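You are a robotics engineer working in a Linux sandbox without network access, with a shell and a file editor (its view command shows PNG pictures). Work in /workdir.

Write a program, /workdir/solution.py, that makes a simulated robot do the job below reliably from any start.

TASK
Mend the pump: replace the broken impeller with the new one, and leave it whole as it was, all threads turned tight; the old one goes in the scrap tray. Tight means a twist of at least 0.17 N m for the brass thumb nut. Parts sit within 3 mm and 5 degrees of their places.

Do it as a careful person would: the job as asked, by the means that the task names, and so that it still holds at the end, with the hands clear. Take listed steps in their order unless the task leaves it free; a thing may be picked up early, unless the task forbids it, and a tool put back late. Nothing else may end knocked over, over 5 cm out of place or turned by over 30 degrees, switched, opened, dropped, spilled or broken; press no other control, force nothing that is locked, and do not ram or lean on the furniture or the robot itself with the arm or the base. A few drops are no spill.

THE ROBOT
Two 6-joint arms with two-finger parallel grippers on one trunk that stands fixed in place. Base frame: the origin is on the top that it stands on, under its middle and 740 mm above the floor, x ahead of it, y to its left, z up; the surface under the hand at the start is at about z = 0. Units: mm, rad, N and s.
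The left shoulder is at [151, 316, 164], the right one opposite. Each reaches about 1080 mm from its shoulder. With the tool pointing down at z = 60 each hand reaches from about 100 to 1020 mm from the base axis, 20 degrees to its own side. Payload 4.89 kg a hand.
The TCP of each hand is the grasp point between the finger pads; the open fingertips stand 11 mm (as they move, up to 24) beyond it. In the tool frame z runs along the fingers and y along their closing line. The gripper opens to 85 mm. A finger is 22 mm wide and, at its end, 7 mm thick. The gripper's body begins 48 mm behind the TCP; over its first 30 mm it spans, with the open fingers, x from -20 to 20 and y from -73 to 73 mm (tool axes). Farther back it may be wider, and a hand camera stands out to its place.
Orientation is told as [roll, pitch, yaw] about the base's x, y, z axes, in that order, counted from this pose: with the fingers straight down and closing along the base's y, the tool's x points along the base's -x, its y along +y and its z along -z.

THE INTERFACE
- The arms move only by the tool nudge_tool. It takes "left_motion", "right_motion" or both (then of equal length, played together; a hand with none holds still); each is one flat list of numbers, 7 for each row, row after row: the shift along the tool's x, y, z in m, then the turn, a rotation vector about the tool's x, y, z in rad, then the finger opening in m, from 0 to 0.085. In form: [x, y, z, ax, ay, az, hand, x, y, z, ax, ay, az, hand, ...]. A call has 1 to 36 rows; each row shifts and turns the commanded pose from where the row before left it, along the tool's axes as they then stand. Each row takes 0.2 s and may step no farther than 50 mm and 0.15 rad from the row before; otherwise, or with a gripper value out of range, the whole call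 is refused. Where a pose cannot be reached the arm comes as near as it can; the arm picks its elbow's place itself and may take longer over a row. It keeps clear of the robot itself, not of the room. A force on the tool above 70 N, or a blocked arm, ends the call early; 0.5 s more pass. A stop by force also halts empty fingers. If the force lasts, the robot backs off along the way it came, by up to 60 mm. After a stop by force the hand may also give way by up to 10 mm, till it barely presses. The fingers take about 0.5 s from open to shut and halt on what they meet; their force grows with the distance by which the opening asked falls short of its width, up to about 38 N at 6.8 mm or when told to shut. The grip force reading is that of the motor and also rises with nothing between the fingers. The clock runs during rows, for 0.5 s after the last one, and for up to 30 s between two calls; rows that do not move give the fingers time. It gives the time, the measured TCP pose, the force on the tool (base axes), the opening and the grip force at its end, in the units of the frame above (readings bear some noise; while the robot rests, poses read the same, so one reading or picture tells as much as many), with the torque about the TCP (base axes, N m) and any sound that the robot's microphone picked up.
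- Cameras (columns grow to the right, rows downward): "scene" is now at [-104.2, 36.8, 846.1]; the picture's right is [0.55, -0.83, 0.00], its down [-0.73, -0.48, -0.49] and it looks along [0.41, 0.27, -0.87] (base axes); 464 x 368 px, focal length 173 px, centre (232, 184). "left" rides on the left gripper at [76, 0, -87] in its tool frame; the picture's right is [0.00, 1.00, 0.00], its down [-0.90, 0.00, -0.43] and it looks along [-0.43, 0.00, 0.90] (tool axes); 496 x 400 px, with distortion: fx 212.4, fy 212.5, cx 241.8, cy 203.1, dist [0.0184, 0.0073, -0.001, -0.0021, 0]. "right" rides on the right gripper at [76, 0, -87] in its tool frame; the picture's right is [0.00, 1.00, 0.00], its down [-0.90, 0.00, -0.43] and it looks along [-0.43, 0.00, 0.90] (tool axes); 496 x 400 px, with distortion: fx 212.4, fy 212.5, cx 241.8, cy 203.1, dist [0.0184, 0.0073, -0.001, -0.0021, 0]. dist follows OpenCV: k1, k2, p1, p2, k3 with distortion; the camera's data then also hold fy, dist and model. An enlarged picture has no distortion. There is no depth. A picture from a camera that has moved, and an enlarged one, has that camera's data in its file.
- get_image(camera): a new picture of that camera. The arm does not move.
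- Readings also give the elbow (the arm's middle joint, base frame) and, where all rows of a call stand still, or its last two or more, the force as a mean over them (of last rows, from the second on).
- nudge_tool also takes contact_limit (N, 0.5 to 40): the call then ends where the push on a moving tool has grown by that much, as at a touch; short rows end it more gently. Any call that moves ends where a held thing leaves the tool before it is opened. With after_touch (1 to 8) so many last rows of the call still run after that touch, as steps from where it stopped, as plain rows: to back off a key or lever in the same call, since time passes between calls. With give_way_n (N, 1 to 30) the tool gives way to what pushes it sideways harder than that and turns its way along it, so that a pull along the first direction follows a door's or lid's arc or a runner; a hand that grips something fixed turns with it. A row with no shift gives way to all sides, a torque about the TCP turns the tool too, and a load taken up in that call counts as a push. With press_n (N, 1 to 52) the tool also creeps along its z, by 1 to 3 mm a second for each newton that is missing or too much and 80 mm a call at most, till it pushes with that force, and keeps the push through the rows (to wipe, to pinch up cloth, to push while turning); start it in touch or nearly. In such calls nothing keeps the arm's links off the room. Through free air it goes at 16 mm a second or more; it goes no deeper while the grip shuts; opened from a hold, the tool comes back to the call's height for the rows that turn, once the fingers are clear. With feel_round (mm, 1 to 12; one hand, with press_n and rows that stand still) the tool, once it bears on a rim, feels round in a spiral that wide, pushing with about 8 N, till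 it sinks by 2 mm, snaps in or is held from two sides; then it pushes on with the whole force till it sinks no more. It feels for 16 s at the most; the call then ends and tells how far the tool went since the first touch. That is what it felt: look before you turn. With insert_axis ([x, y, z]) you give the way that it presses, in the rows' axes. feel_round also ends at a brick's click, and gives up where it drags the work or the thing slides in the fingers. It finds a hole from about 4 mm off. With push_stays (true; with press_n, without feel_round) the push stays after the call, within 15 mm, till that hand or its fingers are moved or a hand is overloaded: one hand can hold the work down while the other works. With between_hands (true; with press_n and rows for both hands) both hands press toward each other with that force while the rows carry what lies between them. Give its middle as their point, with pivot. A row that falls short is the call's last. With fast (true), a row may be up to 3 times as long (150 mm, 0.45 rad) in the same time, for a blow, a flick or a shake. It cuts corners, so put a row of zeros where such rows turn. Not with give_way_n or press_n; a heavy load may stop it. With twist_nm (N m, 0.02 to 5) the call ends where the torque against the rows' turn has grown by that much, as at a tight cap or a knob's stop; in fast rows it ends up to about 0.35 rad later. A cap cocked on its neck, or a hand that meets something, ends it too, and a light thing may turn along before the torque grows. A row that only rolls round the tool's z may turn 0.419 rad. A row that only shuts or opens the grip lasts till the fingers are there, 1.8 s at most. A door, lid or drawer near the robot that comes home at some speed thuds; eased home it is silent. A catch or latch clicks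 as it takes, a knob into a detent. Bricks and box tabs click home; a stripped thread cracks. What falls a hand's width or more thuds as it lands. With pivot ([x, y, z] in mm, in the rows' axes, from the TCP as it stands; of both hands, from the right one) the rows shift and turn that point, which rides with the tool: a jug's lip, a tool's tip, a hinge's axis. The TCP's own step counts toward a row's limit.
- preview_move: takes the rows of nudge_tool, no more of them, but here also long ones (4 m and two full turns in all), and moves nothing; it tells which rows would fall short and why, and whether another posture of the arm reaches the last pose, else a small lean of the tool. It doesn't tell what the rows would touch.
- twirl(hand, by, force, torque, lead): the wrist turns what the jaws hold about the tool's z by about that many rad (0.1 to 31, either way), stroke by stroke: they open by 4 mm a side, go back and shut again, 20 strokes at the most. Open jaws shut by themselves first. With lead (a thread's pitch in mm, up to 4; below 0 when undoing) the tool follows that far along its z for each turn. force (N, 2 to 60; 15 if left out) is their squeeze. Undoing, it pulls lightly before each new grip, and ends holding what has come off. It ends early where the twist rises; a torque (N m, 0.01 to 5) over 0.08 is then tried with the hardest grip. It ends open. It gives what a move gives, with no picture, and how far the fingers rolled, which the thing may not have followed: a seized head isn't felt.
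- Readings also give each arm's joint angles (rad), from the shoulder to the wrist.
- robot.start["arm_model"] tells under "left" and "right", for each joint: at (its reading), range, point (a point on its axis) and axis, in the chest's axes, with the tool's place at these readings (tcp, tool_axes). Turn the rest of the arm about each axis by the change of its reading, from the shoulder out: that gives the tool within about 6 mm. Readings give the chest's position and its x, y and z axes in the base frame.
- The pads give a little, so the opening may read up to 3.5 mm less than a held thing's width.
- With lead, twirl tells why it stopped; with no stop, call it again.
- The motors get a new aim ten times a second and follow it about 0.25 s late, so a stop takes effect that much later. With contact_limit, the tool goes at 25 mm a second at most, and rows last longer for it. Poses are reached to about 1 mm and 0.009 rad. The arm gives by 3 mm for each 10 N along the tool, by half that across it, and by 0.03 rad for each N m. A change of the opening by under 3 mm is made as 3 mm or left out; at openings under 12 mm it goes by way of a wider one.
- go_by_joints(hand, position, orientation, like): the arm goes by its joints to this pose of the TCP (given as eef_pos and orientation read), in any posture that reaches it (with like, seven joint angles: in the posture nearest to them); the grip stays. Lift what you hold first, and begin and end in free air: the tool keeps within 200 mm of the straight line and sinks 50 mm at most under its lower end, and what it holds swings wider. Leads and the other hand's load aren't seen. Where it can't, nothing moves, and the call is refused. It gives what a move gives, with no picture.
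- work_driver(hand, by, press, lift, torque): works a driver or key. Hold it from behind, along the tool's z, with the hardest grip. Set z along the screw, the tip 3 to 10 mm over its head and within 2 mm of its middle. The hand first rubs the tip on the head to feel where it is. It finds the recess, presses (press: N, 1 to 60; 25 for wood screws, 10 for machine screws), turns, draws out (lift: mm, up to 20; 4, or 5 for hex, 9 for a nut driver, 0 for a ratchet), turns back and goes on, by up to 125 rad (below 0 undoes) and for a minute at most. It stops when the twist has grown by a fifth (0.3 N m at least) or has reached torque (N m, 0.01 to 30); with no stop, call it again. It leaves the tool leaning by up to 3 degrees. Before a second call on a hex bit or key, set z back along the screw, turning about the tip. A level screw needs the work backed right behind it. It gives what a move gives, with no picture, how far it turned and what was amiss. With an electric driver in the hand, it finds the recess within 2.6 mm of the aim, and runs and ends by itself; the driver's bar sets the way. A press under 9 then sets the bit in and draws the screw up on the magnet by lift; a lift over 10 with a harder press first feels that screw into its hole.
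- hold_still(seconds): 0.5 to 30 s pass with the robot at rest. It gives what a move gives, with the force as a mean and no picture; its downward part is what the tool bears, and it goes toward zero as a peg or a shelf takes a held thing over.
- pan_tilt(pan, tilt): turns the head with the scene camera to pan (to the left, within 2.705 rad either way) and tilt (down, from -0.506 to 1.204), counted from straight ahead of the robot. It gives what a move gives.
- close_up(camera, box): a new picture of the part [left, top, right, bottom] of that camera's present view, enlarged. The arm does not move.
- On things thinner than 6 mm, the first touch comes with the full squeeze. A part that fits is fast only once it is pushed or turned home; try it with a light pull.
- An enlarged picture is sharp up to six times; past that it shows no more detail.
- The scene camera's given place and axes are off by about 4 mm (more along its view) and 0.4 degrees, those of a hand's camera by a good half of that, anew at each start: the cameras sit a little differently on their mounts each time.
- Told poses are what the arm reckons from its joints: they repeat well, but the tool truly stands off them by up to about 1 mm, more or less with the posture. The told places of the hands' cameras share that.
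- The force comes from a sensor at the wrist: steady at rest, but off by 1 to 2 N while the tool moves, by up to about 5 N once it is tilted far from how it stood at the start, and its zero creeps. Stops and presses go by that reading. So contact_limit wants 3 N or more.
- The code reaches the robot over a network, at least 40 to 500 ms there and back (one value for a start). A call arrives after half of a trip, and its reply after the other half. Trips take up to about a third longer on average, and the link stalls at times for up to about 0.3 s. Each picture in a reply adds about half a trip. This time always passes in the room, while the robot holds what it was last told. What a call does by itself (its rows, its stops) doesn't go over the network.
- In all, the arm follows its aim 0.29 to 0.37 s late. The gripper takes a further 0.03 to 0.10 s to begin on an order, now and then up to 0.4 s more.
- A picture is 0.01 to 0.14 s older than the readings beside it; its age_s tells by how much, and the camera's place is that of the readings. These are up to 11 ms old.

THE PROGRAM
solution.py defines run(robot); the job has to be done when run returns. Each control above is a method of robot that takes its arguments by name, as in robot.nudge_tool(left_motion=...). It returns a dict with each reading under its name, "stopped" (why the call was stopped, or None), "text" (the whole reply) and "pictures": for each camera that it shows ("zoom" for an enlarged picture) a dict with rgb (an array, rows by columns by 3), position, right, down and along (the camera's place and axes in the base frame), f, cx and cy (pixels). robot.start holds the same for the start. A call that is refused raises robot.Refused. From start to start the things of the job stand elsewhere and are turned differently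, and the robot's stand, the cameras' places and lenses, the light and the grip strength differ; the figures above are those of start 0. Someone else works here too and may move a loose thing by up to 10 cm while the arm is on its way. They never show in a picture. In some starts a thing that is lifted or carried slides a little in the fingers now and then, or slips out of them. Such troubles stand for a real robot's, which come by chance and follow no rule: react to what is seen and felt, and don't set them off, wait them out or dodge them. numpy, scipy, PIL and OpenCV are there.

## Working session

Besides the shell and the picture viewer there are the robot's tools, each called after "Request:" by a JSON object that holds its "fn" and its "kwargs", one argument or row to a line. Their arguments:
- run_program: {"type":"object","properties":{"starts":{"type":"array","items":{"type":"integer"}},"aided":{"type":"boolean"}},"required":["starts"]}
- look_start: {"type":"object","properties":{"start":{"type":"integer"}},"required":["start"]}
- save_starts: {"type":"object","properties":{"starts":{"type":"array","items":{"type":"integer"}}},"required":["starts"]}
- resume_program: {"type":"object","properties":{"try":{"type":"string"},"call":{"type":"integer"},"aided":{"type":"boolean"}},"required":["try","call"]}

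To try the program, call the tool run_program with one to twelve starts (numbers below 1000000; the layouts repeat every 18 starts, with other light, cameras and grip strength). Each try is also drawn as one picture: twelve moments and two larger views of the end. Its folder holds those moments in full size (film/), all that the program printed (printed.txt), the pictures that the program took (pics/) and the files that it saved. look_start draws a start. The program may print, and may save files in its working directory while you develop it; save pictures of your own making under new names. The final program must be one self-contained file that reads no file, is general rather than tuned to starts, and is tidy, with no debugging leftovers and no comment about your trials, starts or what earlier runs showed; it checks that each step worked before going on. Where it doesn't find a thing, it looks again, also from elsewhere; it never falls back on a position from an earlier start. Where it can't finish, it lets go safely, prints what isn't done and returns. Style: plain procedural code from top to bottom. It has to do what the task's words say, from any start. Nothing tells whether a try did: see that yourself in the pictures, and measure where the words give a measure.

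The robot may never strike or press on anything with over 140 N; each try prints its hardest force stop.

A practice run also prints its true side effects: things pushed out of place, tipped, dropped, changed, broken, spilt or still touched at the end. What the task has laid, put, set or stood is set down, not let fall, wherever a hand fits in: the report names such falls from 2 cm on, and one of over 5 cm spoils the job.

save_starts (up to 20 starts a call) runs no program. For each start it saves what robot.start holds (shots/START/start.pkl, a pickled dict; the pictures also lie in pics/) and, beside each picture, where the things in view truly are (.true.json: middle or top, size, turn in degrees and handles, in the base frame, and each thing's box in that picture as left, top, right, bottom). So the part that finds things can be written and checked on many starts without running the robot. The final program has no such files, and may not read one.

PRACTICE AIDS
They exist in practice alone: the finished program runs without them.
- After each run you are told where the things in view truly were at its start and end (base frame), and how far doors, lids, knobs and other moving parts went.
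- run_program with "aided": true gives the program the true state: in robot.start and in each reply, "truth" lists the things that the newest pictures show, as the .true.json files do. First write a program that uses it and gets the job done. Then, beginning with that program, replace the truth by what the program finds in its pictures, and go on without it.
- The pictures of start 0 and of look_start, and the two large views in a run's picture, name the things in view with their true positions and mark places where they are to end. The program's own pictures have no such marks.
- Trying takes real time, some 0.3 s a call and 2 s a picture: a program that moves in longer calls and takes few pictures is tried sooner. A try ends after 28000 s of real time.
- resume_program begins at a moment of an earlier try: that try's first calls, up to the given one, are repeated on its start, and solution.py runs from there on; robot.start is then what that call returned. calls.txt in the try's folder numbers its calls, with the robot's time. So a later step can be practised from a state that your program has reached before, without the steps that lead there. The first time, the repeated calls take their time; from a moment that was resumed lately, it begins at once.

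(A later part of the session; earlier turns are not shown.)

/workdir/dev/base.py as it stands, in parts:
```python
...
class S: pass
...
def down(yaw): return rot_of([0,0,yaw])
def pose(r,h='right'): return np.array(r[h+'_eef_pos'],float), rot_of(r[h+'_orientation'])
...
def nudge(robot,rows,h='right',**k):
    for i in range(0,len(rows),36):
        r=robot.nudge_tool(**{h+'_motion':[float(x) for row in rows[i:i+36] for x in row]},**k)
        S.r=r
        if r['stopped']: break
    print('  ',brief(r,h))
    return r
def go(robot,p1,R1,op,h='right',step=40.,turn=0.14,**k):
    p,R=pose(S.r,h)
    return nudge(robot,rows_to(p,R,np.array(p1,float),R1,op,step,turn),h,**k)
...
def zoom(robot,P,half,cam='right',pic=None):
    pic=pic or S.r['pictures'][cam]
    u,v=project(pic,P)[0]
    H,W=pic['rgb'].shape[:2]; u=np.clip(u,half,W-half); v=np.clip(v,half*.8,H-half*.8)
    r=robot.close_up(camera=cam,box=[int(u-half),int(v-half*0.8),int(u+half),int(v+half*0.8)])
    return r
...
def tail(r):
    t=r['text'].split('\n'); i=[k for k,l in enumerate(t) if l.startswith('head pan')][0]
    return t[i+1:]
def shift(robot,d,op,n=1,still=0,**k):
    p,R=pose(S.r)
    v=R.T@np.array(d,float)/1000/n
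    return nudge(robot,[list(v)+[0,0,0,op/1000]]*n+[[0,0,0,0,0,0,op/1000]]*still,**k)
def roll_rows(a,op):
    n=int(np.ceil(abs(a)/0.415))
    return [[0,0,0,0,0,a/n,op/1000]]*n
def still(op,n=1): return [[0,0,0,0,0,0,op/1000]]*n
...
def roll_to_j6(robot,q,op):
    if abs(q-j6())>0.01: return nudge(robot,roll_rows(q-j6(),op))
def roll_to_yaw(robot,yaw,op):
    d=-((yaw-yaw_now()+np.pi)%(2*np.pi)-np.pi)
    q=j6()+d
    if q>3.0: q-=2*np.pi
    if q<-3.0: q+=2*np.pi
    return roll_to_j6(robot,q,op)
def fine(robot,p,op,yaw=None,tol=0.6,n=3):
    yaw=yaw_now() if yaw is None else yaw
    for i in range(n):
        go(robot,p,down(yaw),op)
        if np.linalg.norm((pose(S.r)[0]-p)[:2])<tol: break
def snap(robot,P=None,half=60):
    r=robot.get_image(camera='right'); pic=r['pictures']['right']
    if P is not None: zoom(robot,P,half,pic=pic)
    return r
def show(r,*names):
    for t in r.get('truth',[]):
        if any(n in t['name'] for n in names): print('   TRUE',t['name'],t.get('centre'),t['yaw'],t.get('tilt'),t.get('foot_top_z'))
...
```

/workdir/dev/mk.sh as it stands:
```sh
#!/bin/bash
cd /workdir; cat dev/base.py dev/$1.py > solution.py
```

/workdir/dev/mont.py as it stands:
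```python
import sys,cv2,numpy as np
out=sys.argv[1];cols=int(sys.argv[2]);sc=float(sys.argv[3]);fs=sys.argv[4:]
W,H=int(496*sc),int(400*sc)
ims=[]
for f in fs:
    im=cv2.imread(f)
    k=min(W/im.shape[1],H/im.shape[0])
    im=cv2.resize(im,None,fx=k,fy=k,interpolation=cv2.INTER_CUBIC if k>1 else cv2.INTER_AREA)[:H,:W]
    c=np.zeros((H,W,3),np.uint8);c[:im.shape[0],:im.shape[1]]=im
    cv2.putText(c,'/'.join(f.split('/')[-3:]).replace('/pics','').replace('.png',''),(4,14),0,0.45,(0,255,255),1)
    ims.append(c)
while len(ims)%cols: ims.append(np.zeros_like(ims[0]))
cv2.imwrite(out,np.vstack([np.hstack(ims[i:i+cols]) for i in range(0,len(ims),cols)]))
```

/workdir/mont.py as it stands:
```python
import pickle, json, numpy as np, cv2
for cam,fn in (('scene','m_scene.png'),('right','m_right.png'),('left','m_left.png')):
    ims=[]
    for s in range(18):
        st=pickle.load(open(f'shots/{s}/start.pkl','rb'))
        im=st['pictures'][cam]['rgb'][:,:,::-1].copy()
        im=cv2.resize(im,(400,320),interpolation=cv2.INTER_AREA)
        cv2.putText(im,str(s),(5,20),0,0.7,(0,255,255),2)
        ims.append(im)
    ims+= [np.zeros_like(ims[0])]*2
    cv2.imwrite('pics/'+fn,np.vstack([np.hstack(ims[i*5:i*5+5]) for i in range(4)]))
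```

Request:
{"fn": "resume_program", "kwargs": {
  "try": "007_start0",
  "call": 72,
  "aided": true
}}

```text
start 0: the program ran to its end; ended at 267 s after 46 calls; force stops 0; side effects: none; picture: runs/011_start0/film.png
truly, at the start (base frame, mm): pump housing middle [343.0, 241.0, 105.0], turned -135.0 degrees; new impeller middle [239.0, 102.0, 24.0], turned 151.0 degrees; brass thumb nut middle [388.0, 268.0, 116.0], turned -135.0 degrees; brass thumb nut middle [315.0, 195.0, 116.0], turned -135.0 degrees; pump scrap top [562.0, 371.0, 15.0], turned -135.0 degrees; drain pump motor middle [350.0, 230.0, 65.0], turned -135.0 degrees; green work board middle [343.0, 237.0, 9.0], turned -135.0 degrees; scrap tray middle [562.0, 371.0, 22.0], turned -135.0 degrees
truly, at the end (base frame, mm): pump housing middle [162.0, 40.0, 42.0], turned -135.0 degrees; new impeller middle [239.0, 102.0, 24.0], turned 151.0 degrees; brass thumb nut middle [370.0, 110.0, 20.0], turned -143.0 degrees; brass thumb nut middle [301.0, 60.0, 20.0], turned -145.0 degrees; broken impeller middle [559.0, 359.0, 28.0], turned -136.0 degrees; pump scrap top [562.0, 371.0, 15.0], turned -135.0 degrees; drain pump motor middle [350.0, 230.0, 65.0], turned -135.0 degrees; green work board middle [343.0, 237.0, 9.0], turned -135.0 degrees; scrap tray middle [562.0, 371.0, 22.0], turned -135.0 degrees
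.06, -0.02] op=13.7 g=38.0 
   t=209.1 p=[386.0, 266.1, 103.7] o=[0.006, -0.79, -2.355] F=[-0.6, 0.2, 1.3] T=[0.1, -0.17, 0.08] op=23.6 g=0.1 
   t=210.2 p=[411.2, 291.6, 139.1] o=[0.006, -0.79, -2.356] F=[-0.7, -0.1, 0.7] T=[0.08, -0.14, 0.08] op=23.6 g=0.1 
   t=211.7 p=[349.8, 229.6, 245.7] o=[0.005, -0.003, 0.787] F=[0.3, -0.8, -0.2] T=[0.12, 0.03, -0.01] op=13.7 g=38.1 
   t=212.9 p=[349.9, 229.8, 305.6] o=[0.005, -0.003, 0.787] F=[-0.7, -1.1, 0.3] T=[0.16, -0.09, -0.01] op=13.7 g=37.3 
   t=214.4 p=[491.3, 371.1, 249.1] o=[-0.007, -1.295, -2.347] F=[-0.9, 0.3, 0.3] T=[0.04, -0.13, 0.16] op=85.2 g=0.1 
   t=216.5 p=[378.2, 257.9, 270.1] o=[-0.002, -0.898, 0.791] F=[0.2, -1.0, 0.8] T=[0.0, 0.13, 0.12] op=13.7 g=37.8 
   t=219.0 p=[350.0, 229.5, 250.1] o=[0.0, 0.0, 0.783] F=[-0.2, -0.9, 0.3] T=[0.13, -0.03, 0.0] op=13.7 g=37.7 
   t=221.7 p=[479.3, 430.1, 300.2] o=[0.002, -0.002, -2.355] F=[0.0, -0.1, 0.1] T=[0.0, 0.0, 0.0] op=24.0 g=0.0 
   t=223.8 p=[481.5, 560.1, 299.7] o=[-0.001, 0.0, -1.504] F=[0.0, -0.9, 0.2] T=[0.13, -0.02, 0.01] op=24.0 g=0.0 
   t=226.7 p=[349.2, 700.1, 350.6] o=[0.0, -0.005, 0.002] F=[0.5, -0.6, 1.0] T=[0.09, 0.07, 0.0] op=24.0 g=0.1 
   t=228.7 p=[505.7, 332.6, 212.9] o=[0.002, -0.003, 0.784] F=[-0.5, -0.7, 0.0] T=[0.11, -0.08, 0.01] op=13.7 g=38.1 
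   t=229.8 p=[523.1, 343.5, 167.8] o=[0.0, -0.015, 0.784] F=[0.2, -1.4, 0.3] T=[0.2, 0.02, 0.01] op=13.7 g=38.1 
   t=258.9 p=[558.7, 358.5, 56.5] o=[0.012, -0.033, 0.784] F=[-0.1, -1.4, 1.3] T=[0.22, -0.02, 0.01] op=13.7 g=38.1 stopped in row 20 (right hand): the force on the tool changed by as mu
   t=260.2 p=[558.7, 358.4, 56.5] o=[0.012, -0.033, 0.784] F=[0.0, -1.3, 1.3] T=[0.17, 0.0, 0.01] op=30.0 g=0.0 
   t=261.1 p=[557.3, 356.9, 75.1] o=[0.012, -0.036, 0.784] F=[-0.3, -0.7, 0.2] T=[0.11, -0.04, 0.01] op=30.0 g=0.2 
   TRUE pump housing [162.0, 40.0, 42.0] -135.0 0 [11.0, 72.0]
   TRUE new impeller [239.0, 102.0, 24.0] 151.0 0 [11.0, 37.0]
   TRUE broken impeller [559.0, 359.0, 28.0] -136.0 0 [15.0, 41.0]
   TRUE scrap tray [562.0, 371.0, 22.0] -135.0 0 [11.0, 33.0]
   TRUE drain pump motor [350.0, 230.0, 65.0] -135.0 0 [11.0, 118.0]
   t=263.5 p=[350.0, 229.8, 199.2] o=[-0.002, -0.003, 0.782] F=[-0.3, -0.9, 1.1] T=[0.14, -0.04, 0.01] op=84.8 g=0.0 
   t=264.6 p=[349.9, 230.0, 149.9] o=[0.007, 0.0, 0.79] F=[-0.3, -1.5, 0.5] T=[0.19, -0.04, 0.0] op=84.8 g=0.0 
   t=266.6 p=[349.9, 230.0, 150.2] o=[0.001, -0.005, 2.354] F=[-0.1, -0.6, 1.0] T=[0.1, -0.02, 0.01] op=84.8 g=0.1
```

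```bash
cd /workdir; python3 dev/mont.py pics/a.png 3 1.2 $(ls runs/011_start0/pics/*zoom.png | tail -3); tail -12 runs/011_start0/calls.txt
```

```text
107 253.9 s nudge_tool
108 258.9 s nudge_tool
109 260.2 s nudge_tool
110 261.1 s nudge_tool
111 261.2 s get_image
112 263.5 s nudge_tool
113 264.6 s nudge_tool
114 264.7 s get_image
115 264.9 s close_up
116 266.6 s nudge_tool
117 266.8 s get_image
118 266.9 s close_up
```

View /workdir/pics/a.png

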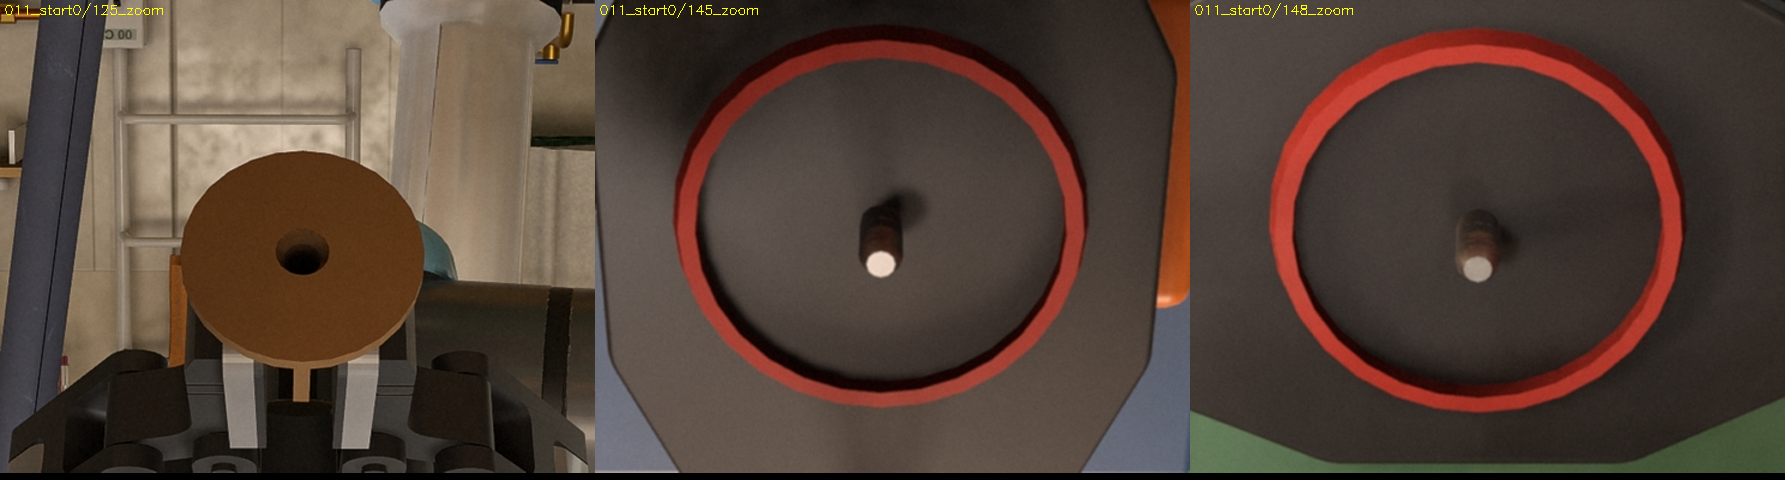

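```bash
cd /workdir; cat > dev/e10.py <<'E'
def tp(name,near=None):
    L=[np.array(t['centre']) for t in S.r['truth'] if t['name']==name]
    if near is not None: L.sort(key=lambda p:np.linalg.norm(p[:2]-near))
    return L[0]
def run(robot):
    S.r=robot.start
    C=np.array([350,230,0.]); Y=np.pi/4
    roll_to_yaw(robot,Y,30)
    I=np.array([239,102,0.])
    go(robot,C+[0,0,190],down(Y),30)
    go(robot,I+[0,0,190],down(Y),30)
    go(robot,I+[0,0,70],down(Y),30)
    fine(robot,I+[0,0,52.3],30)
    nudge(robot,still(0,3))
    shift(robot,(0,0,130),0,n=4)
    go(robot,C+[0,0,180],down(Y),0)
    go(robot,C+[0,0,137],down(Y),0)
    fine(robot,C+[0,0,135],0)
    r=snap(robot,C+[0,0,100],50); show(r,'new')
    r=shift(robot,(0,0,-22),0,n=22,contact_limit=4); 
    r=snap(robot); show(r,'new')
    for i in range(9):
        r=shift(robot,(0,0,-2),0,n=2,still=2); print(tail(r))
        if r['right_contact_force'][2]>45: break
    r=snap(robot); show(r,'new')
    shift(robot,(0,0,r['right_contact_force'][2]*0.3),0,n=4,still=2)
    shift(robot,(0,0,3),0,n=2,still=2)
    shift(robot,(0,0,-3),0,n=2,still=2)
    nudge(robot,still(30,2))
    shift(robot,(0,0,75),45,n=3)
    r=snap(robot,C+[0,0,90],42); show(r,'new')
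    H=np.array([170,30,0.])
    go(robot,H+[0,0,190],down(Y),45)
    go(robot,H+[0,0,100],down(Y),45)
    fine(robot,H+[0,0,76.3],45)
    nudge(robot,still(0,3))
    shift(robot,(0,0,125),0,n=4)
    go(robot,C+[0,0,200],down(Y),0)
    fine(robot,C+[0,0,190],0)
    r=snap(robot,C+[0,0,140],120); show(r,'hous')
    r=shift(robot,(0,0,-56),0,n=28,contact_limit=5); 
    r=snap(robot); show(r,'hous')
    r=shift(robot,(0,0,-2),0,n=2,still=2)
    r=snap(robot); show(r,'hous')
E
dev/mk.sh e10
```

```text
(no output)
```

Request:
{"fn": "resume_program", "kwargs": {
  "try": "011_start0",
  "call": 118,
  "aided": true
}}

```text
start 0: the program crashed; ended at 302 s after 26 calls; force stops 0; side effects: pump impeller is still touched; picture: runs/012_start0/film.png
truly, at the start (base frame, mm): pump housing middle [343.0, 241.0, 105.0], turned -135.0 degrees; new impeller middle [239.0, 102.0, 24.0], turned 151.0 degrees; brass thumb nut middle [388.0, 268.0, 116.0], turned -135.0 degrees; brass thumb nut middle [315.0, 195.0, 116.0], turned -135.0 degrees; pump scrap top [562.0, 371.0, 15.0], turned -135.0 degrees; drain pump motor middle [350.0, 230.0, 65.0], turned -135.0 degrees; green work board middle [343.0, 237.0, 9.0], turned -135.0 degrees; scrap tray middle [562.0, 371.0, 22.0], turned -135.0 degrees
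truly, at the end (base frame, mm): pump housing middle [163.0, 40.0, 42.0], turned -135.0 degrees; new impeller middle [350.0, 230.0, 87.0], turned 151.0 degrees; brass thumb nut middle [370.0, 110.0, 20.0], turned -143.0 degrees; pump scrap top [562.0, 372.0, 15.0], turned -135.0 degrees; drain pump motor middle [350.0, 230.0, 65.0], turned -135.0 degrees; green work board middle [343.0, 237.0, 9.0], turned -135.0 degrees; scrap tray middle [562.0, 372.0, 22.0], turned -135.0 degrees
=30.4 g=0.0 
   t=276.8 p=[238.7, 101.8, 52.1] o=[0.004, -0.007, 0.787] F=[-0.6, -1.1, 0.2] T=[0.14, -0.11, 0.01] op=13.7 g=38.2 
   t=278.3 p=[238.6, 101.2, 182.6] o=[0.004, -0.007, 0.787] F=[-0.2, -0.8, -0.6] T=[0.12, -0.02, 0.0] op=13.7 g=37.9 
   t=280.9 p=[350.8, 229.7, 180.2] o=[0.002, -0.002, 0.787] F=[-0.5, -0.9, -1.0] T=[0.13, -0.08, 0.01] op=13.7 g=38.0 
   t=282.0 p=[349.6, 230.1, 136.9] o=[0.002, 0.0, 0.778] F=[0.1, -0.3, 0.7] T=[0.05, 0.0, 0.02] op=13.7 g=38.1 
   t=282.9 p=[349.5, 230.2, 134.6] o=[-0.007, 0.002, 0.778] F=[-0.3, -0.5, 0.4] T=[0.09, -0.04, 0.01] op=13.7 g=37.6 
   TRUE new impeller [350.0, 230.0, 107.0] 151.0 1 [93.0, 120.0]
   t=288.1 p=[349.8, 230.0, 116.8] o=[-0.007, 0.002, 0.778] F=[-0.1, -0.9, 0.8] T=[0.14, -0.02, -0.01] op=13.7 g=37.6 stopped in row 21 (right hand): the force on the tool changed by as mu
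   TRUE new impeller [350.0, 230.0, 89.0] 151.0 1 [75.0, 102.0]
   t=289.8 p=[349.9, 230.2, 116.7] o=[-0.005, 0.0, 0.778] F=[-0.1, -1.1, 4.3] T=[0.19, 0.01, 0.0] op=13.7 g=37.2 
[]
   t=291.3 p=[350.1, 230.1, 116.6] o=[-0.003, 0.0, 0.778] F=[-2.2, -1.3, 8.7] T=[0.2, 0.06, 0.0] op=13.7 g=38.1 
[]
   t=292.9 p=[350.0, 230.2, 116.5] o=[-0.005, 0.0, 0.778] F=[-1.9, -3.8, 13.2] T=[0.11, 0.07, 0.0] op=13.7 g=37.8 
[]
   t=294.4 p=[350.0, 230.3, 116.4] o=[-0.007, 0.0, 0.778] F=[-2.3, -4.8, 17.0] T=[0.07, 0.1, 0.0] op=13.7 g=37.4 
[]
   t=295.9 p=[350.1, 230.3, 116.3] o=[-0.003, 0.0, 0.779] F=[-3.8, -3.2, 19.0] T=[0.07, 0.12, 0.0] op=13.7 g=37.7 
[]
   t=297.4 p=[349.9, 230.1, 115.7] o=[-0.003, -0.002, 0.779] F=[-4.7, -5.2, 23.3] T=[0.13, 0.16, 0.0] op=13.7 g=37.7 
['heard: snap']
   t=298.9 p=[349.9, 230.1, 115.7] o=[-0.003, -0.002, 0.779] F=[-5.3, -6.1, 27.4] T=[0.1, 0.15, 0.02] op=13.7 g=37.7 
[]
   t=300.4 p=[350.0, 230.2, 115.2] o=[-0.006, -0.003, 0.78] F=[-5.8, -6.8, 30.2] T=[0.06, 0.14, 0.04] op=13.7 g=37.7 
[]
   t=301.9 p=[350.2, 230.6, 113.9] o=[-0.006, -0.005, 0.78] F=[-5.6, -6.2, 30.3] T=[0.03, 0.12, 0.03] op=13.7 g=38.3 
[]
   TRUE new impeller [350.0, 230.0, 87.0] 151.0 0 [74.0, 101.0]
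Traceback (most recent call last):
  File "solution.py", line 116, in run
    shift(robot,(0,0,r['right_contact_force'][2]*0.3),0,n=4,still=2)
                     ~^^^^^^^^^^^^^^^^^^^^^^^
KeyError: 'right_contact_force'
```

```bash
cd /workdir; python3 dev/mont.py pics/a.png 3 1.2 $(ls runs/012_start0/pics/*zoom.png | tail -3); sed -n 6,36p runs/012_start0/printed.txt | cut -c1-130; tail -3 runs/012_start0/calls.txt
```

```text
   t=274.3 p=[239.5, 102.8, 52.5] o=[-0.003, 0.004, 0.787] F=[-0.7, -0.3, -0.1] T=[0.05, -0.11, 0.03] op=30.4 g=0.0 
   t=275.3 p=[238.6, 101.8, 52.1] o=[0.004, -0.007, 0.787] F=[-0.5, -0.7, -0.3] T=[0.09, -0.08, 0.02] op=30.4 g=0.0 
   t=276.8 p=[238.7, 101.8, 52.1] o=[0.004, -0.007, 0.787] F=[-0.6, -1.1, 0.2] T=[0.14, -0.11, 0.01] op=13.7 g=38.2 
   t=278.3 p=[238.6, 101.2, 182.6] o=[0.004, -0.007, 0.787] F=[-0.2, -0.8, -0.6] T=[0.12, -0.02, 0.0] op=13.7 g=37.9 
   t=280.9 p=[350.8, 229.7, 180.2] o=[0.002, -0.002, 0.787] F=[-0.5, -0.9, -1.0] T=[0.13, -0.08, 0.01] op=13.7 g=38.0 
   t=282.0 p=[349.6, 230.1, 136.9] o=[0.002, 0.0, 0.778] F=[0.1, -0.3, 0.7] T=[0.05, 0.0, 0.02] op=13.7 g=38.1 
   t=282.9 p=[349.5, 230.2, 134.6] o=[-0.007, 0.002, 0.778] F=[-0.3, -0.5, 0.4] T=[0.09, -0.04, 0.01] op=13.7 g=37.6 
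   TRUE new impeller [350.0, 230.0, 107.0] 151.0 1 [93.0, 120.0]
   t=288.1 p=[349.8, 230.0, 116.8] o=[-0.007, 0.002, 0.778] F=[-0.1, -0.9, 0.8] T=[0.14, -0.02, -0.01] op=13.7 g=37.6 stopped in r
   TRUE new impeller [350.0, 230.0, 89.0] 151.0 1 [75.0, 102.0]
   t=289.8 p=[349.9, 230.2, 116.7] o=[-0.005, 0.0, 0.778] F=[-0.1, -1.1, 4.3] T=[0.19, 0.01, 0.0] op=13.7 g=37.2 
[]
   t=291.3 p=[350.1, 230.1, 116.6] o=[-0.003, 0.0, 0.778] F=[-2.2, -1.3, 8.7] T=[0.2, 0.06, 0.0] op=13.7 g=38.1 
[]
   t=292.9 p=[350.0, 230.2, 116.5] o=[-0.005, 0.0, 0.778] F=[-1.9, -3.8, 13.2] T=[0.11, 0.07, 0.0] op=13.7 g=37.8 
[]
   t=294.4 p=[350.0, 230.3, 116.4] o=[-0.007, 0.0, 0.778] F=[-2.3, -4.8, 17.0] T=[0.07, 0.1, 0.0] op=13.7 g=37.4 
[]
   t=295.9 p=[350.1, 230.3, 116.3] o=[-0.003, 0.0, 0.779] F=[-3.8, -3.2, 19.0] T=[0.07, 0.12, 0.0] op=13.7 g=37.7 
[]
   t=297.4 p=[349.9, 230.1, 115.7] o=[-0.003, -0.002, 0.779] F=[-4.7, -5.2, 23.3] T=[0.13, 0.16, 0.0] op=13.7 g=37.7 
['heard: snap']
   t=298.9 p=[349.9, 230.1, 115.7] o=[-0.003, -0.002, 0.779] F=[-5.3, -6.1, 27.4] T=[0.1, 0.15, 0.02] op=13.7 g=37.7 
[]
   t=300.4 p=[350.0, 230.2, 115.2] o=[-0.006, -0.003, 0.78] F=[-5.8, -6.8, 30.2] T=[0.06, 0.14, 0.04] op=13.7 g=37.7 
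[]
   t=301.9 p=[350.2, 230.6, 113.9] o=[-0.006, -0.005, 0.78] F=[-5.6, -6.2, 30.3] T=[0.03, 0.12, 0.03] op=13.7 g=38.3 
[]
   TRUE new impeller [350.0, 230.0, 87.0] 151.0 0 [74.0, 101.0]
Traceback (most recent call last):
142 300.4 s nudge_tool
143 301.9 s nudge_tool
144 302.1 s get_image
```

View /workdir/pics/a.png

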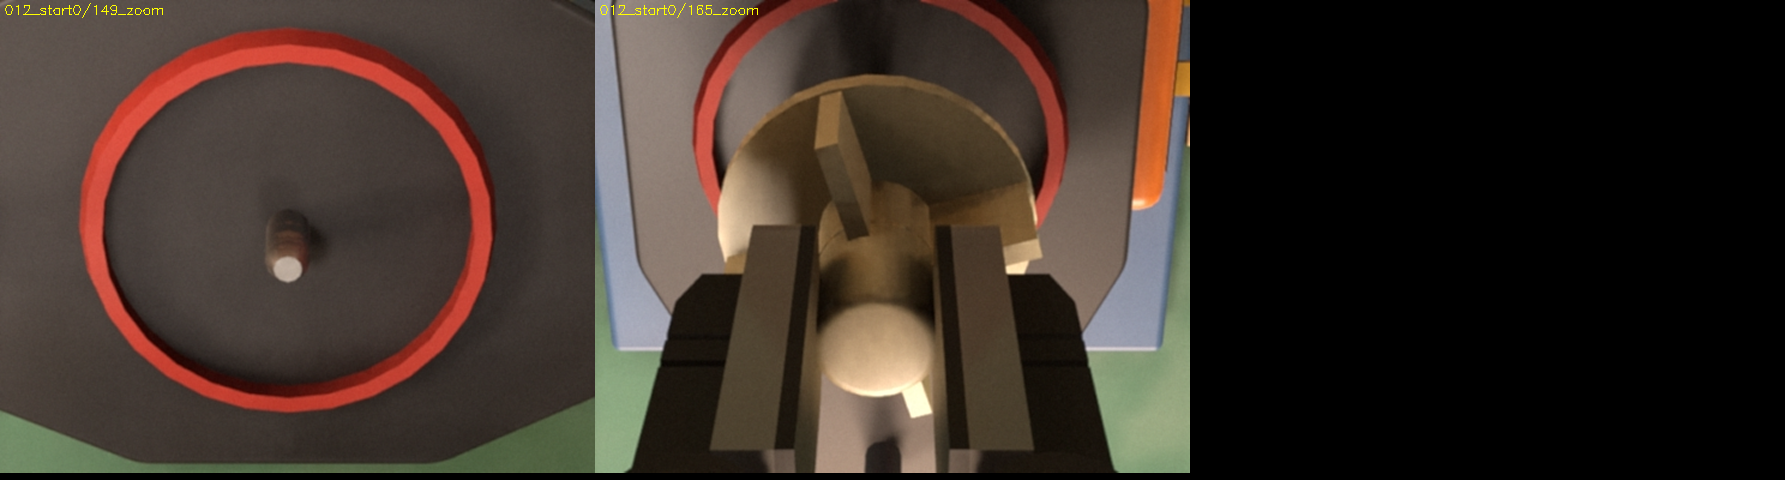

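```bash
cd /workdir; cat > dev/e11.py <<'E'
def run(robot):
    S.r=robot.start
    C=np.array([350,230,0.]); Y=np.pi/4
    shift(robot,(0,0,12),0,n=4,still=2)
    shift(robot,(0,0,3),0,n=2,still=2)
    shift(robot,(0,0,-2),0,n=2,still=2)
    nudge(robot,still(30,2))
    shift(robot,(0,0,75),45,n=3)
    r=snap(robot,C+[0,0,90],42); show(r,'new')
    H=np.array([170,30,0.])
    go(robot,H+[0,0,190],down(Y),45)
    go(robot,H+[0,0,100],down(Y),45)
    fine(robot,H+[0,0,76.3],45)
    nudge(robot,still(0,3))
    shift(robot,(0,0,125),0,n=4)
    go(robot,C+[0,0,200],down(Y),0)
    fine(robot,C+[0,0,190],0)
    r=snap(robot,C+[0,0,140],120); show(r,'hous')
    r=shift(robot,(0,0,-56),0,n=28,contact_limit=5); 
    r=snap(robot); show(r,'hous')
    r=shift(robot,(0,0,-2),0,n=2,still=2)
    r=snap(robot); show(r,'hous')
    if pose(S.r)[0][2]>142: return
    nudge(robot,still(45,2))
    shift(robot,(0,0,55),40,n=3)
    r=snap(robot); show(r,'hous')
    Q=np.array([300.5,60.2,0]); N=np.array([315.2,195.2,0])
    go(robot,Q+[0,0,190],down(Y),40)
    go(robot,Q+[0,0,60],down(Y),40)
    fine(robot,Q+[0,0,41.3],40)
    nudge(robot,still(0,3))
    shift(robot,(0,0,130),0,n=4)
    go(robot,N+[0,0,170],down(Y),0)
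    roll_to_j6(robot,-2.9,0)
    fine(robot,N+[0,0,155],0)
    r=snap(robot,N+[0,0,125],60); show(r,'nut')
    r=shift(robot,(0,0,-16),0,n=16,contact_limit=4); 
    r=snap(robot); show(r,'nut')
    r=shift(robot,(0,0,-2),0,n=2,still=2)
    r=snap(robot); show(r,'nut')
    for k in range(9):
        r=nudge(robot,roll_rows(5.8,0)+still(0,2),twist_nm=0.12); print(tail(r))
        show(snap(robot),'nut')
        if r['stopped']: break
        r=nudge(robot,still(36,1)+[[0,0,0.0009,0,0,0,0.036]]+roll_rows(-5.8,36)+still(36,1)+still(0,2))
    print(r['stopped'])
    for i in range(6):
        r=nudge(robot,[[0,0,0,0,0,0.02,0]]+still(0,3)); print(tail(r))
        if abs(r['right_wrist_torque'][2])>0.25: break
E
dev/mk.sh e11
```

```text
(no output)
```

Request:
{"fn": "resume_program", "kwargs": {
  "try": "012_start0",
  "call": 143,
  "aided": true
}}

```text
start 0: the program ran to its end; ended at 426 s after 66 calls; force stops 0; side effects: pump nut1 is still touched; picture: runs/013_start0/film.png
truly, at the start (base frame, mm): pump housing middle [343.0, 241.0, 105.0], turned -135.0 degrees; new impeller middle [239.0, 102.0, 24.0], turned 151.0 degrees; brass thumb nut middle [388.0, 268.0, 116.0], turned -135.0 degrees; brass thumb nut middle [315.0, 195.0, 116.0], turned -135.0 degrees; pump scrap top [562.0, 371.0, 15.0], turned -135.0 degrees; drain pump motor middle [350.0, 230.0, 65.0], turned -135.0 degrees; green work board middle [343.0, 237.0, 9.0], turned -135.0 degrees; scrap tray middle [562.0, 371.0, 22.0], turned -135.0 degrees
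truly, at the end (base frame, mm): pump housing middle [342.0, 240.0, 105.0], turned -136.0 degrees; brass thumb nut middle [370.0, 110.0, 20.0], turned -143.0 degrees; brass thumb nut middle [315.0, 195.0, 116.0], turned 17.0 degrees; broken impeller middle [559.0, 359.0, 28.0], turned -136.0 degrees; pump scrap top [562.0, 372.0, 15.0], turned -135.0 degrees; drain pump motor middle [350.0, 230.0, 65.0], turned -135.0 degrees; green work board middle [343.0, 237.0, 9.0], turned -135.0 degrees; scrap tray middle [562.0, 372.0, 22.0], turned -135.0 degrees
.8 p=[314.8, 195.5, 141.7] o=[0.003, 0.003, -2.403] F=[-1.6, 0.5, 3.2] T=[0.25, 0.02, -0.01] op=24.4 g=38.1 
   t=388.1 p=[315.0, 195.4, 140.8] o=[0.002, 0.0, -1.922] F=[0.2, -1.5, 0.5] T=[0.18, 0.17, -0.03] op=24.4 g=37.7 
[]
   TRUE brass thumb nut [370.0, 110.0, 20.0] -143.0 0 [11.0, 28.0]
   TRUE brass thumb nut [315.0, 195.0, 119.0] 142.0 0 [110.0, 127.0]
   t=393.6 p=[315.0, 195.3, 139.8] o=[0.002, 0.003, -2.408] F=[-1.2, 0.4, 0.8] T=[0.14, -0.04, 0.03] op=24.4 g=37.9 
   t=398.3 p=[315.0, 195.5, 139.1] o=[0.004, -0.002, -1.921] F=[0.3, -0.5, -2.3] T=[0.16, -0.02, 0.01] op=24.4 g=37.6 
[]
   TRUE brass thumb nut [370.0, 110.0, 20.0] -143.0 0 [11.0, 28.0]
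   TRUE brass thumb nut [315.0, 195.0, 118.0] 171.0 0 [109.0, 126.0]
   t=403.8 p=[315.0, 195.3, 140.9] o=[0.001, 0.002, -2.402] F=[-1.8, 0.4, 1.2] T=[0.26, 0.01, 0.03] op=24.8 g=38.2 
   t=408.5 p=[315.1, 195.3, 140.1] o=[0.0, -0.002, -1.92] F=[-0.3, -1.4, 2.8] T=[0.14, 0.01, -0.02] op=24.8 g=37.6 
[]
   TRUE brass thumb nut [370.0, 110.0, 20.0] -143.0 0 [11.0, 28.0]
   TRUE brass thumb nut [315.0, 195.0, 117.0] -161.0 0 [108.0, 125.0]
   t=413.9 p=[314.8, 195.2, 138.2] o=[0.003, 0.003, -2.402] F=[-1.3, -0.4, 0.4] T=[0.21, -0.06, 0.03] op=24.8 g=37.7 
   t=416.4 p=[314.8, 195.2, 137.9] o=[-0.002, -0.003, 0.636] F=[-0.5, -0.2, 0.7] T=[0.18, -0.02, -0.22] op=24.0 g=38.0 stopped in row 10 (right hand): the torque grew by the amount asked; t
['stopped in row 10 (right hand): the torque grew by the amount asked; the commanded pose is now the measured one']
   TRUE brass thumb nut [370.0, 110.0, 20.0] -143.0 0 [11.0, 28.0]
   TRUE brass thumb nut [315.0, 195.0, 116.0] 21.0 0 [108.0, 125.0]
stopped in row 10 (right hand): the torque grew by the amount asked; the commanded pose is now the measured one
   t=418.2 p=[314.8, 195.2, 137.9] o=[-0.002, -0.004, 0.634] F=[-0.7, -0.8, 0.6] T=[0.21, 0.02, 0.19] op=24.0 g=37.9 
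[]
   t=419.7 p=[314.8, 195.2, 137.9] o=[-0.001, -0.004, 0.611] F=[-0.2, -1.1, 0.7] T=[0.19, 0.05, 0.16] op=24.0 g=37.8 
[]
   t=421.2 p=[314.8, 195.2, 137.9] o=[0.0, -0.004, 0.595] F=[0.1, -0.7, 0.7] T=[-0.05, -0.04, 0.22] op=24.0 g=37.4 
[]
   t=422.7 p=[314.8, 195.2, 137.9] o=[0.0, -0.003, 0.574] F=[0.0, -0.3, 1.0] T=[0.11, -0.15, 0.25] op=24.0 g=38.0 
[]
   t=424.2 p=[314.8, 195.2, 137.9] o=[0.0, -0.004, 0.553] F=[0.4, -0.5, 0.5] T=[0.14, -0.04, 0.24] op=24.4 g=37.8 
[]
   t=425.7 p=[314.8, 195.2, 137.9] o=[-0.002, -0.002, 0.532] F=[-0.4, -2.0, 0.7] T=[0.18, -0.02, 0.25] op=24.4 g=37.3 
[]
```

```bash
cd /workdir; python3 dev/mont.py pics/a.png 3 1.2 $(ls runs/013_start0/pics/*zoom.png | tail -3); cat runs/013_start0/printed.txt | grep -v '^\[\]' | grep -v '388.0, 268' | grep -v '370.0, 110' | cut -c1-130 | sed -n '1,3p;13,45p'
```

```text
   t=303.9 p=[350.1, 230.4, 113.9] o=[-0.003, -0.005, 0.778] F=[-0.3, 1.0, 5.4] T=[0.27, -0.04, 0.03] op=13.7 g=37.6 
   t=305.4 p=[350.1, 230.4, 113.9] o=[-0.003, -0.004, 0.778] F=[0.4, 2.7, -0.9] T=[0.31, -0.08, 0.02] op=13.7 g=37.8 
   t=306.9 p=[350.1, 230.4, 113.9] o=[-0.003, -0.004, 0.778] F=[0.1, 1.5, 3.3] T=[0.29, -0.01, 0.04] op=13.7 g=38.0 
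   t=321.9 p=[349.3, 230.1, 190.3] o=[-0.004, -0.003, 0.778] F=[-0.2, -1.2, 0.3] T=[0.18, -0.02, 0.02] op=28.3 g=37.7 
   t=322.8 p=[350.4, 231.0, 190.5] o=[0.0, 0.004, 0.787] F=[-0.2, -1.6, -0.1] T=[0.24, -0.01, 0.01] op=28.3 g=38.0 
   t=323.7 p=[350.1, 229.2, 189.6] o=[0.005, -0.004, 0.778] F=[0.0, -0.7, -0.3] T=[0.1, 0.02, 0.01] op=28.3 g=37.2 
   TRUE pump housing [343.0, 240.0, 154.0] -136.0 0 [123.0, 185.0]
   t=330.3 p=[350.4, 229.9, 140.0] o=[0.005, -0.004, 0.78] F=[-0.1, 0.2, 0.2] T=[0.0, -0.01, 0.0] op=28.3 g=38.0 stopped in row 28
   TRUE pump housing [343.0, 241.0, 105.0] -136.0 0 [74.0, 136.0]
   t=332.0 p=[350.1, 229.9, 139.9] o=[0.001, -0.002, 0.778] F=[-0.8, 0.0, 4.1] T=[-0.11, -0.05, -0.02] op=28.3 g=38.4 
   TRUE pump housing [343.0, 241.0, 105.0] -136.0 0 [74.0, 135.0]
   t=333.9 p=[350.1, 229.8, 140.0] o=[0.003, -0.003, 0.78] F=[-0.2, -0.2, 0.0] T=[0.03, -0.03, 0.0] op=45.6 g=0.1 
   t=335.2 p=[349.6, 229.5, 193.3] o=[0.003, -0.003, 0.78] F=[-0.3, -0.8, -0.5] T=[0.12, -0.04, 0.0] op=40.4 g=0.0 
   TRUE pump housing [343.0, 241.0, 105.0] -135.0 0 [74.0, 135.0]
   t=337.1 p=[301.1, 60.1, 189.4] o=[0.004, -0.002, 0.789] F=[-0.1, -0.4, 0.3] T=[0.05, -0.01, 0.0] op=40.4 g=0.1 
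   t=338.6 p=[300.9, 60.5, 59.6] o=[0.002, 0.003, 0.789] F=[-1.0, -0.8, 0.5] T=[0.12, -0.14, 0.0] op=40.4 g=0.0 
   t=339.5 p=[300.3, 59.7, 42.2] o=[-0.007, 0.003, 0.78] F=[0.8, -0.9, 0.6] T=[0.15, 0.11, 0.02] op=40.4 g=0.0 
   t=341.0 p=[300.4, 59.7, 42.4] o=[-0.009, -0.005, 0.78] F=[-0.4, -1.0, 1.2] T=[0.15, -0.09, 0.02] op=24.4 g=37.7 
   t=342.6 p=[301.0, 60.0, 171.9] o=[-0.007, 0.0, 0.78] F=[-0.2, -0.7, -0.5] T=[0.11, -0.03, -0.01] op=24.4 g=37.1 
   t=344.2 p=[314.9, 194.7, 170.5] o=[0.0, 0.0, 0.787] F=[0.2, -1.8, 0.1] T=[0.25, 0.03, 0.0] op=24.4 g=38.6 
   t=346.7 p=[314.9, 195.5, 169.5] o=[-0.003, 0.0, -2.405] F=[-0.3, -1.3, 0.5] T=[0.18, -0.05, 0.0] op=24.4 g=37.5 
   t=347.7 p=[315.6, 194.7, 155.3] o=[-0.003, 0.0, -2.407] F=[0.1, -1.0, 0.2] T=[0.15, 0.01, 0.02] op=24.4 g=37.7 
   t=348.6 p=[314.7, 195.3, 155.2] o=[0.006, 0.0, -2.407] F=[0.1, -0.8, 0.1] T=[0.12, 0.02, 0.01] op=24.4 g=37.8 
   TRUE brass thumb nut [315.0, 195.0, 133.0] 32.0 1 [124.0, 141.0]
   t=351.9 p=[315.0, 195.5, 145.6] o=[0.006, -0.002, -2.407] F=[0.5, -0.5, 1.3] T=[0.11, 0.07, 0.02] op=24.4 g=37.9 stopped in row
   TRUE brass thumb nut [315.0, 196.0, 122.0] 30.0 0 [114.0, 131.0]
   t=353.6 p=[315.0, 195.5, 145.6] o=[0.007, -0.002, -2.407] F=[-0.1, -1.3, 5.7] T=[0.02, 0.07, 0.03] op=24.4 g=38.4 
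   TRUE brass thumb nut [315.0, 196.0, 122.0] 30.0 0 [114.0, 131.0]
   t=357.7 p=[315.0, 195.7, 144.5] o=[0.002, 0.002, -1.928] F=[-0.3, -1.4, 3.6] T=[0.1, 0.09, 0.03] op=24.4 g=37.8 
   TRUE brass thumb nut [315.0, 196.0, 122.0] 57.0 0 [113.0, 130.0]
   t=363.2 p=[315.0, 195.6, 142.2] o=[0.003, 0.005, -2.403] F=[-0.5, -0.8, 0.3] T=[0.24, 0.03, 0.02] op=24.0 g=38.0 
   t=368.0 p=[315.2, 195.6, 141.4] o=[0.0, -0.001, -1.921] F=[-0.1, -0.3, -2.4] T=[0.13, -0.09, -0.03] op=24.0 g=38.1 
   TRUE brass thumb nut [315.0, 196.0, 121.0] 85.0 0 [112.0, 129.0]
   t=373.6 p=[314.9, 195.3, 142.7] o=[0.002, 0.0, -2.409] F=[-2.5, 0.9, 0.4] T=[0.18, -0.08, 0.01] op=24.4 g=37.6 
   t=377.5 p=[314.8, 195.3, 141.7] o=[0.002, -0.003, -1.92] F=[0.2, -0.6, 0.1] T=[0.13, 0.05, -0.02] op=24.4 g=37.4 
   TRUE brass thumb nut [315.0, 195.0, 120.0] 113.0 0 [111.0, 128.0]
```

View /workdir/pics/a.png

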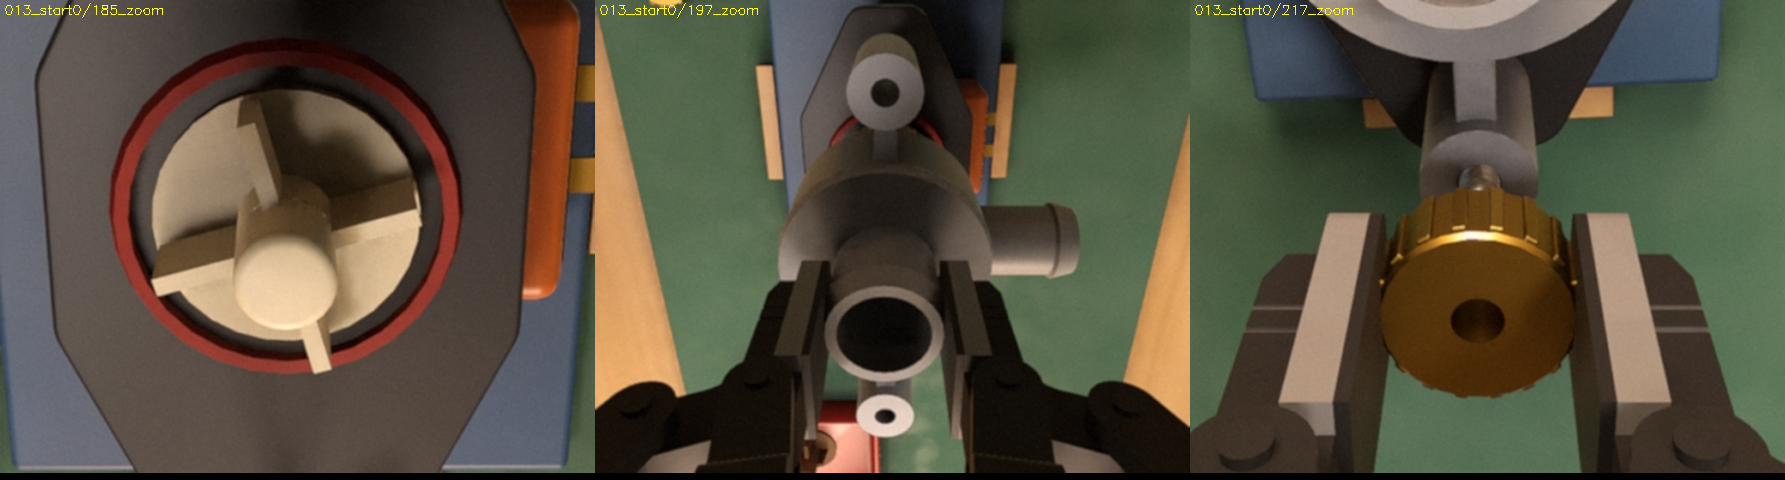

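```bash
cd /workdir
cat > dev/s1.py <<'E'
def run(robot):
    S.r=robot.start
    th=robot.start['truth']
    H=[t for t in th if t['name']=='pump housing'][0]['centre']
    I=np.array([t for t in th if t['name']=='new impeller'][0]['centre'])
    C=np.array([H[0]+7,H[1]-10.7,0.])
    log=[]
    def keep(tag,P=None,half=60):
        r=robot.get_image(camera='right'); pic=r['pictures']['right']
        e=dict(tag=tag,pose=pose(S.r),pic=pic,truth=r['truth'])
        if P is not None: e['zoom']=zoom(robot,P,half,pic=pic)['pictures']['zoom']
        log.append(e)
    go(robot,C+[-30,-60,300],down(np.pi/4),85)
    keep('over')
    go(robot,C+[0,0,195],down(np.pi/4),85)
    for q in (2.9,1.33,-0.24,-1.81):
        roll_to_j6(robot,q,85)
        keep('pump',C+[0,0,128],105)
    go(robot,I*[1,1,0]+[0,0,195],down(np.pi/4),85)
    go(robot,I*[1,1,0]+[0,0,110],down(np.pi/4),85)
    keep('imp',I,42)
    pickle.dump(log,open('log.pkl','wb'))
E
dev/mk.sh s1
```

```text
(no output)
```

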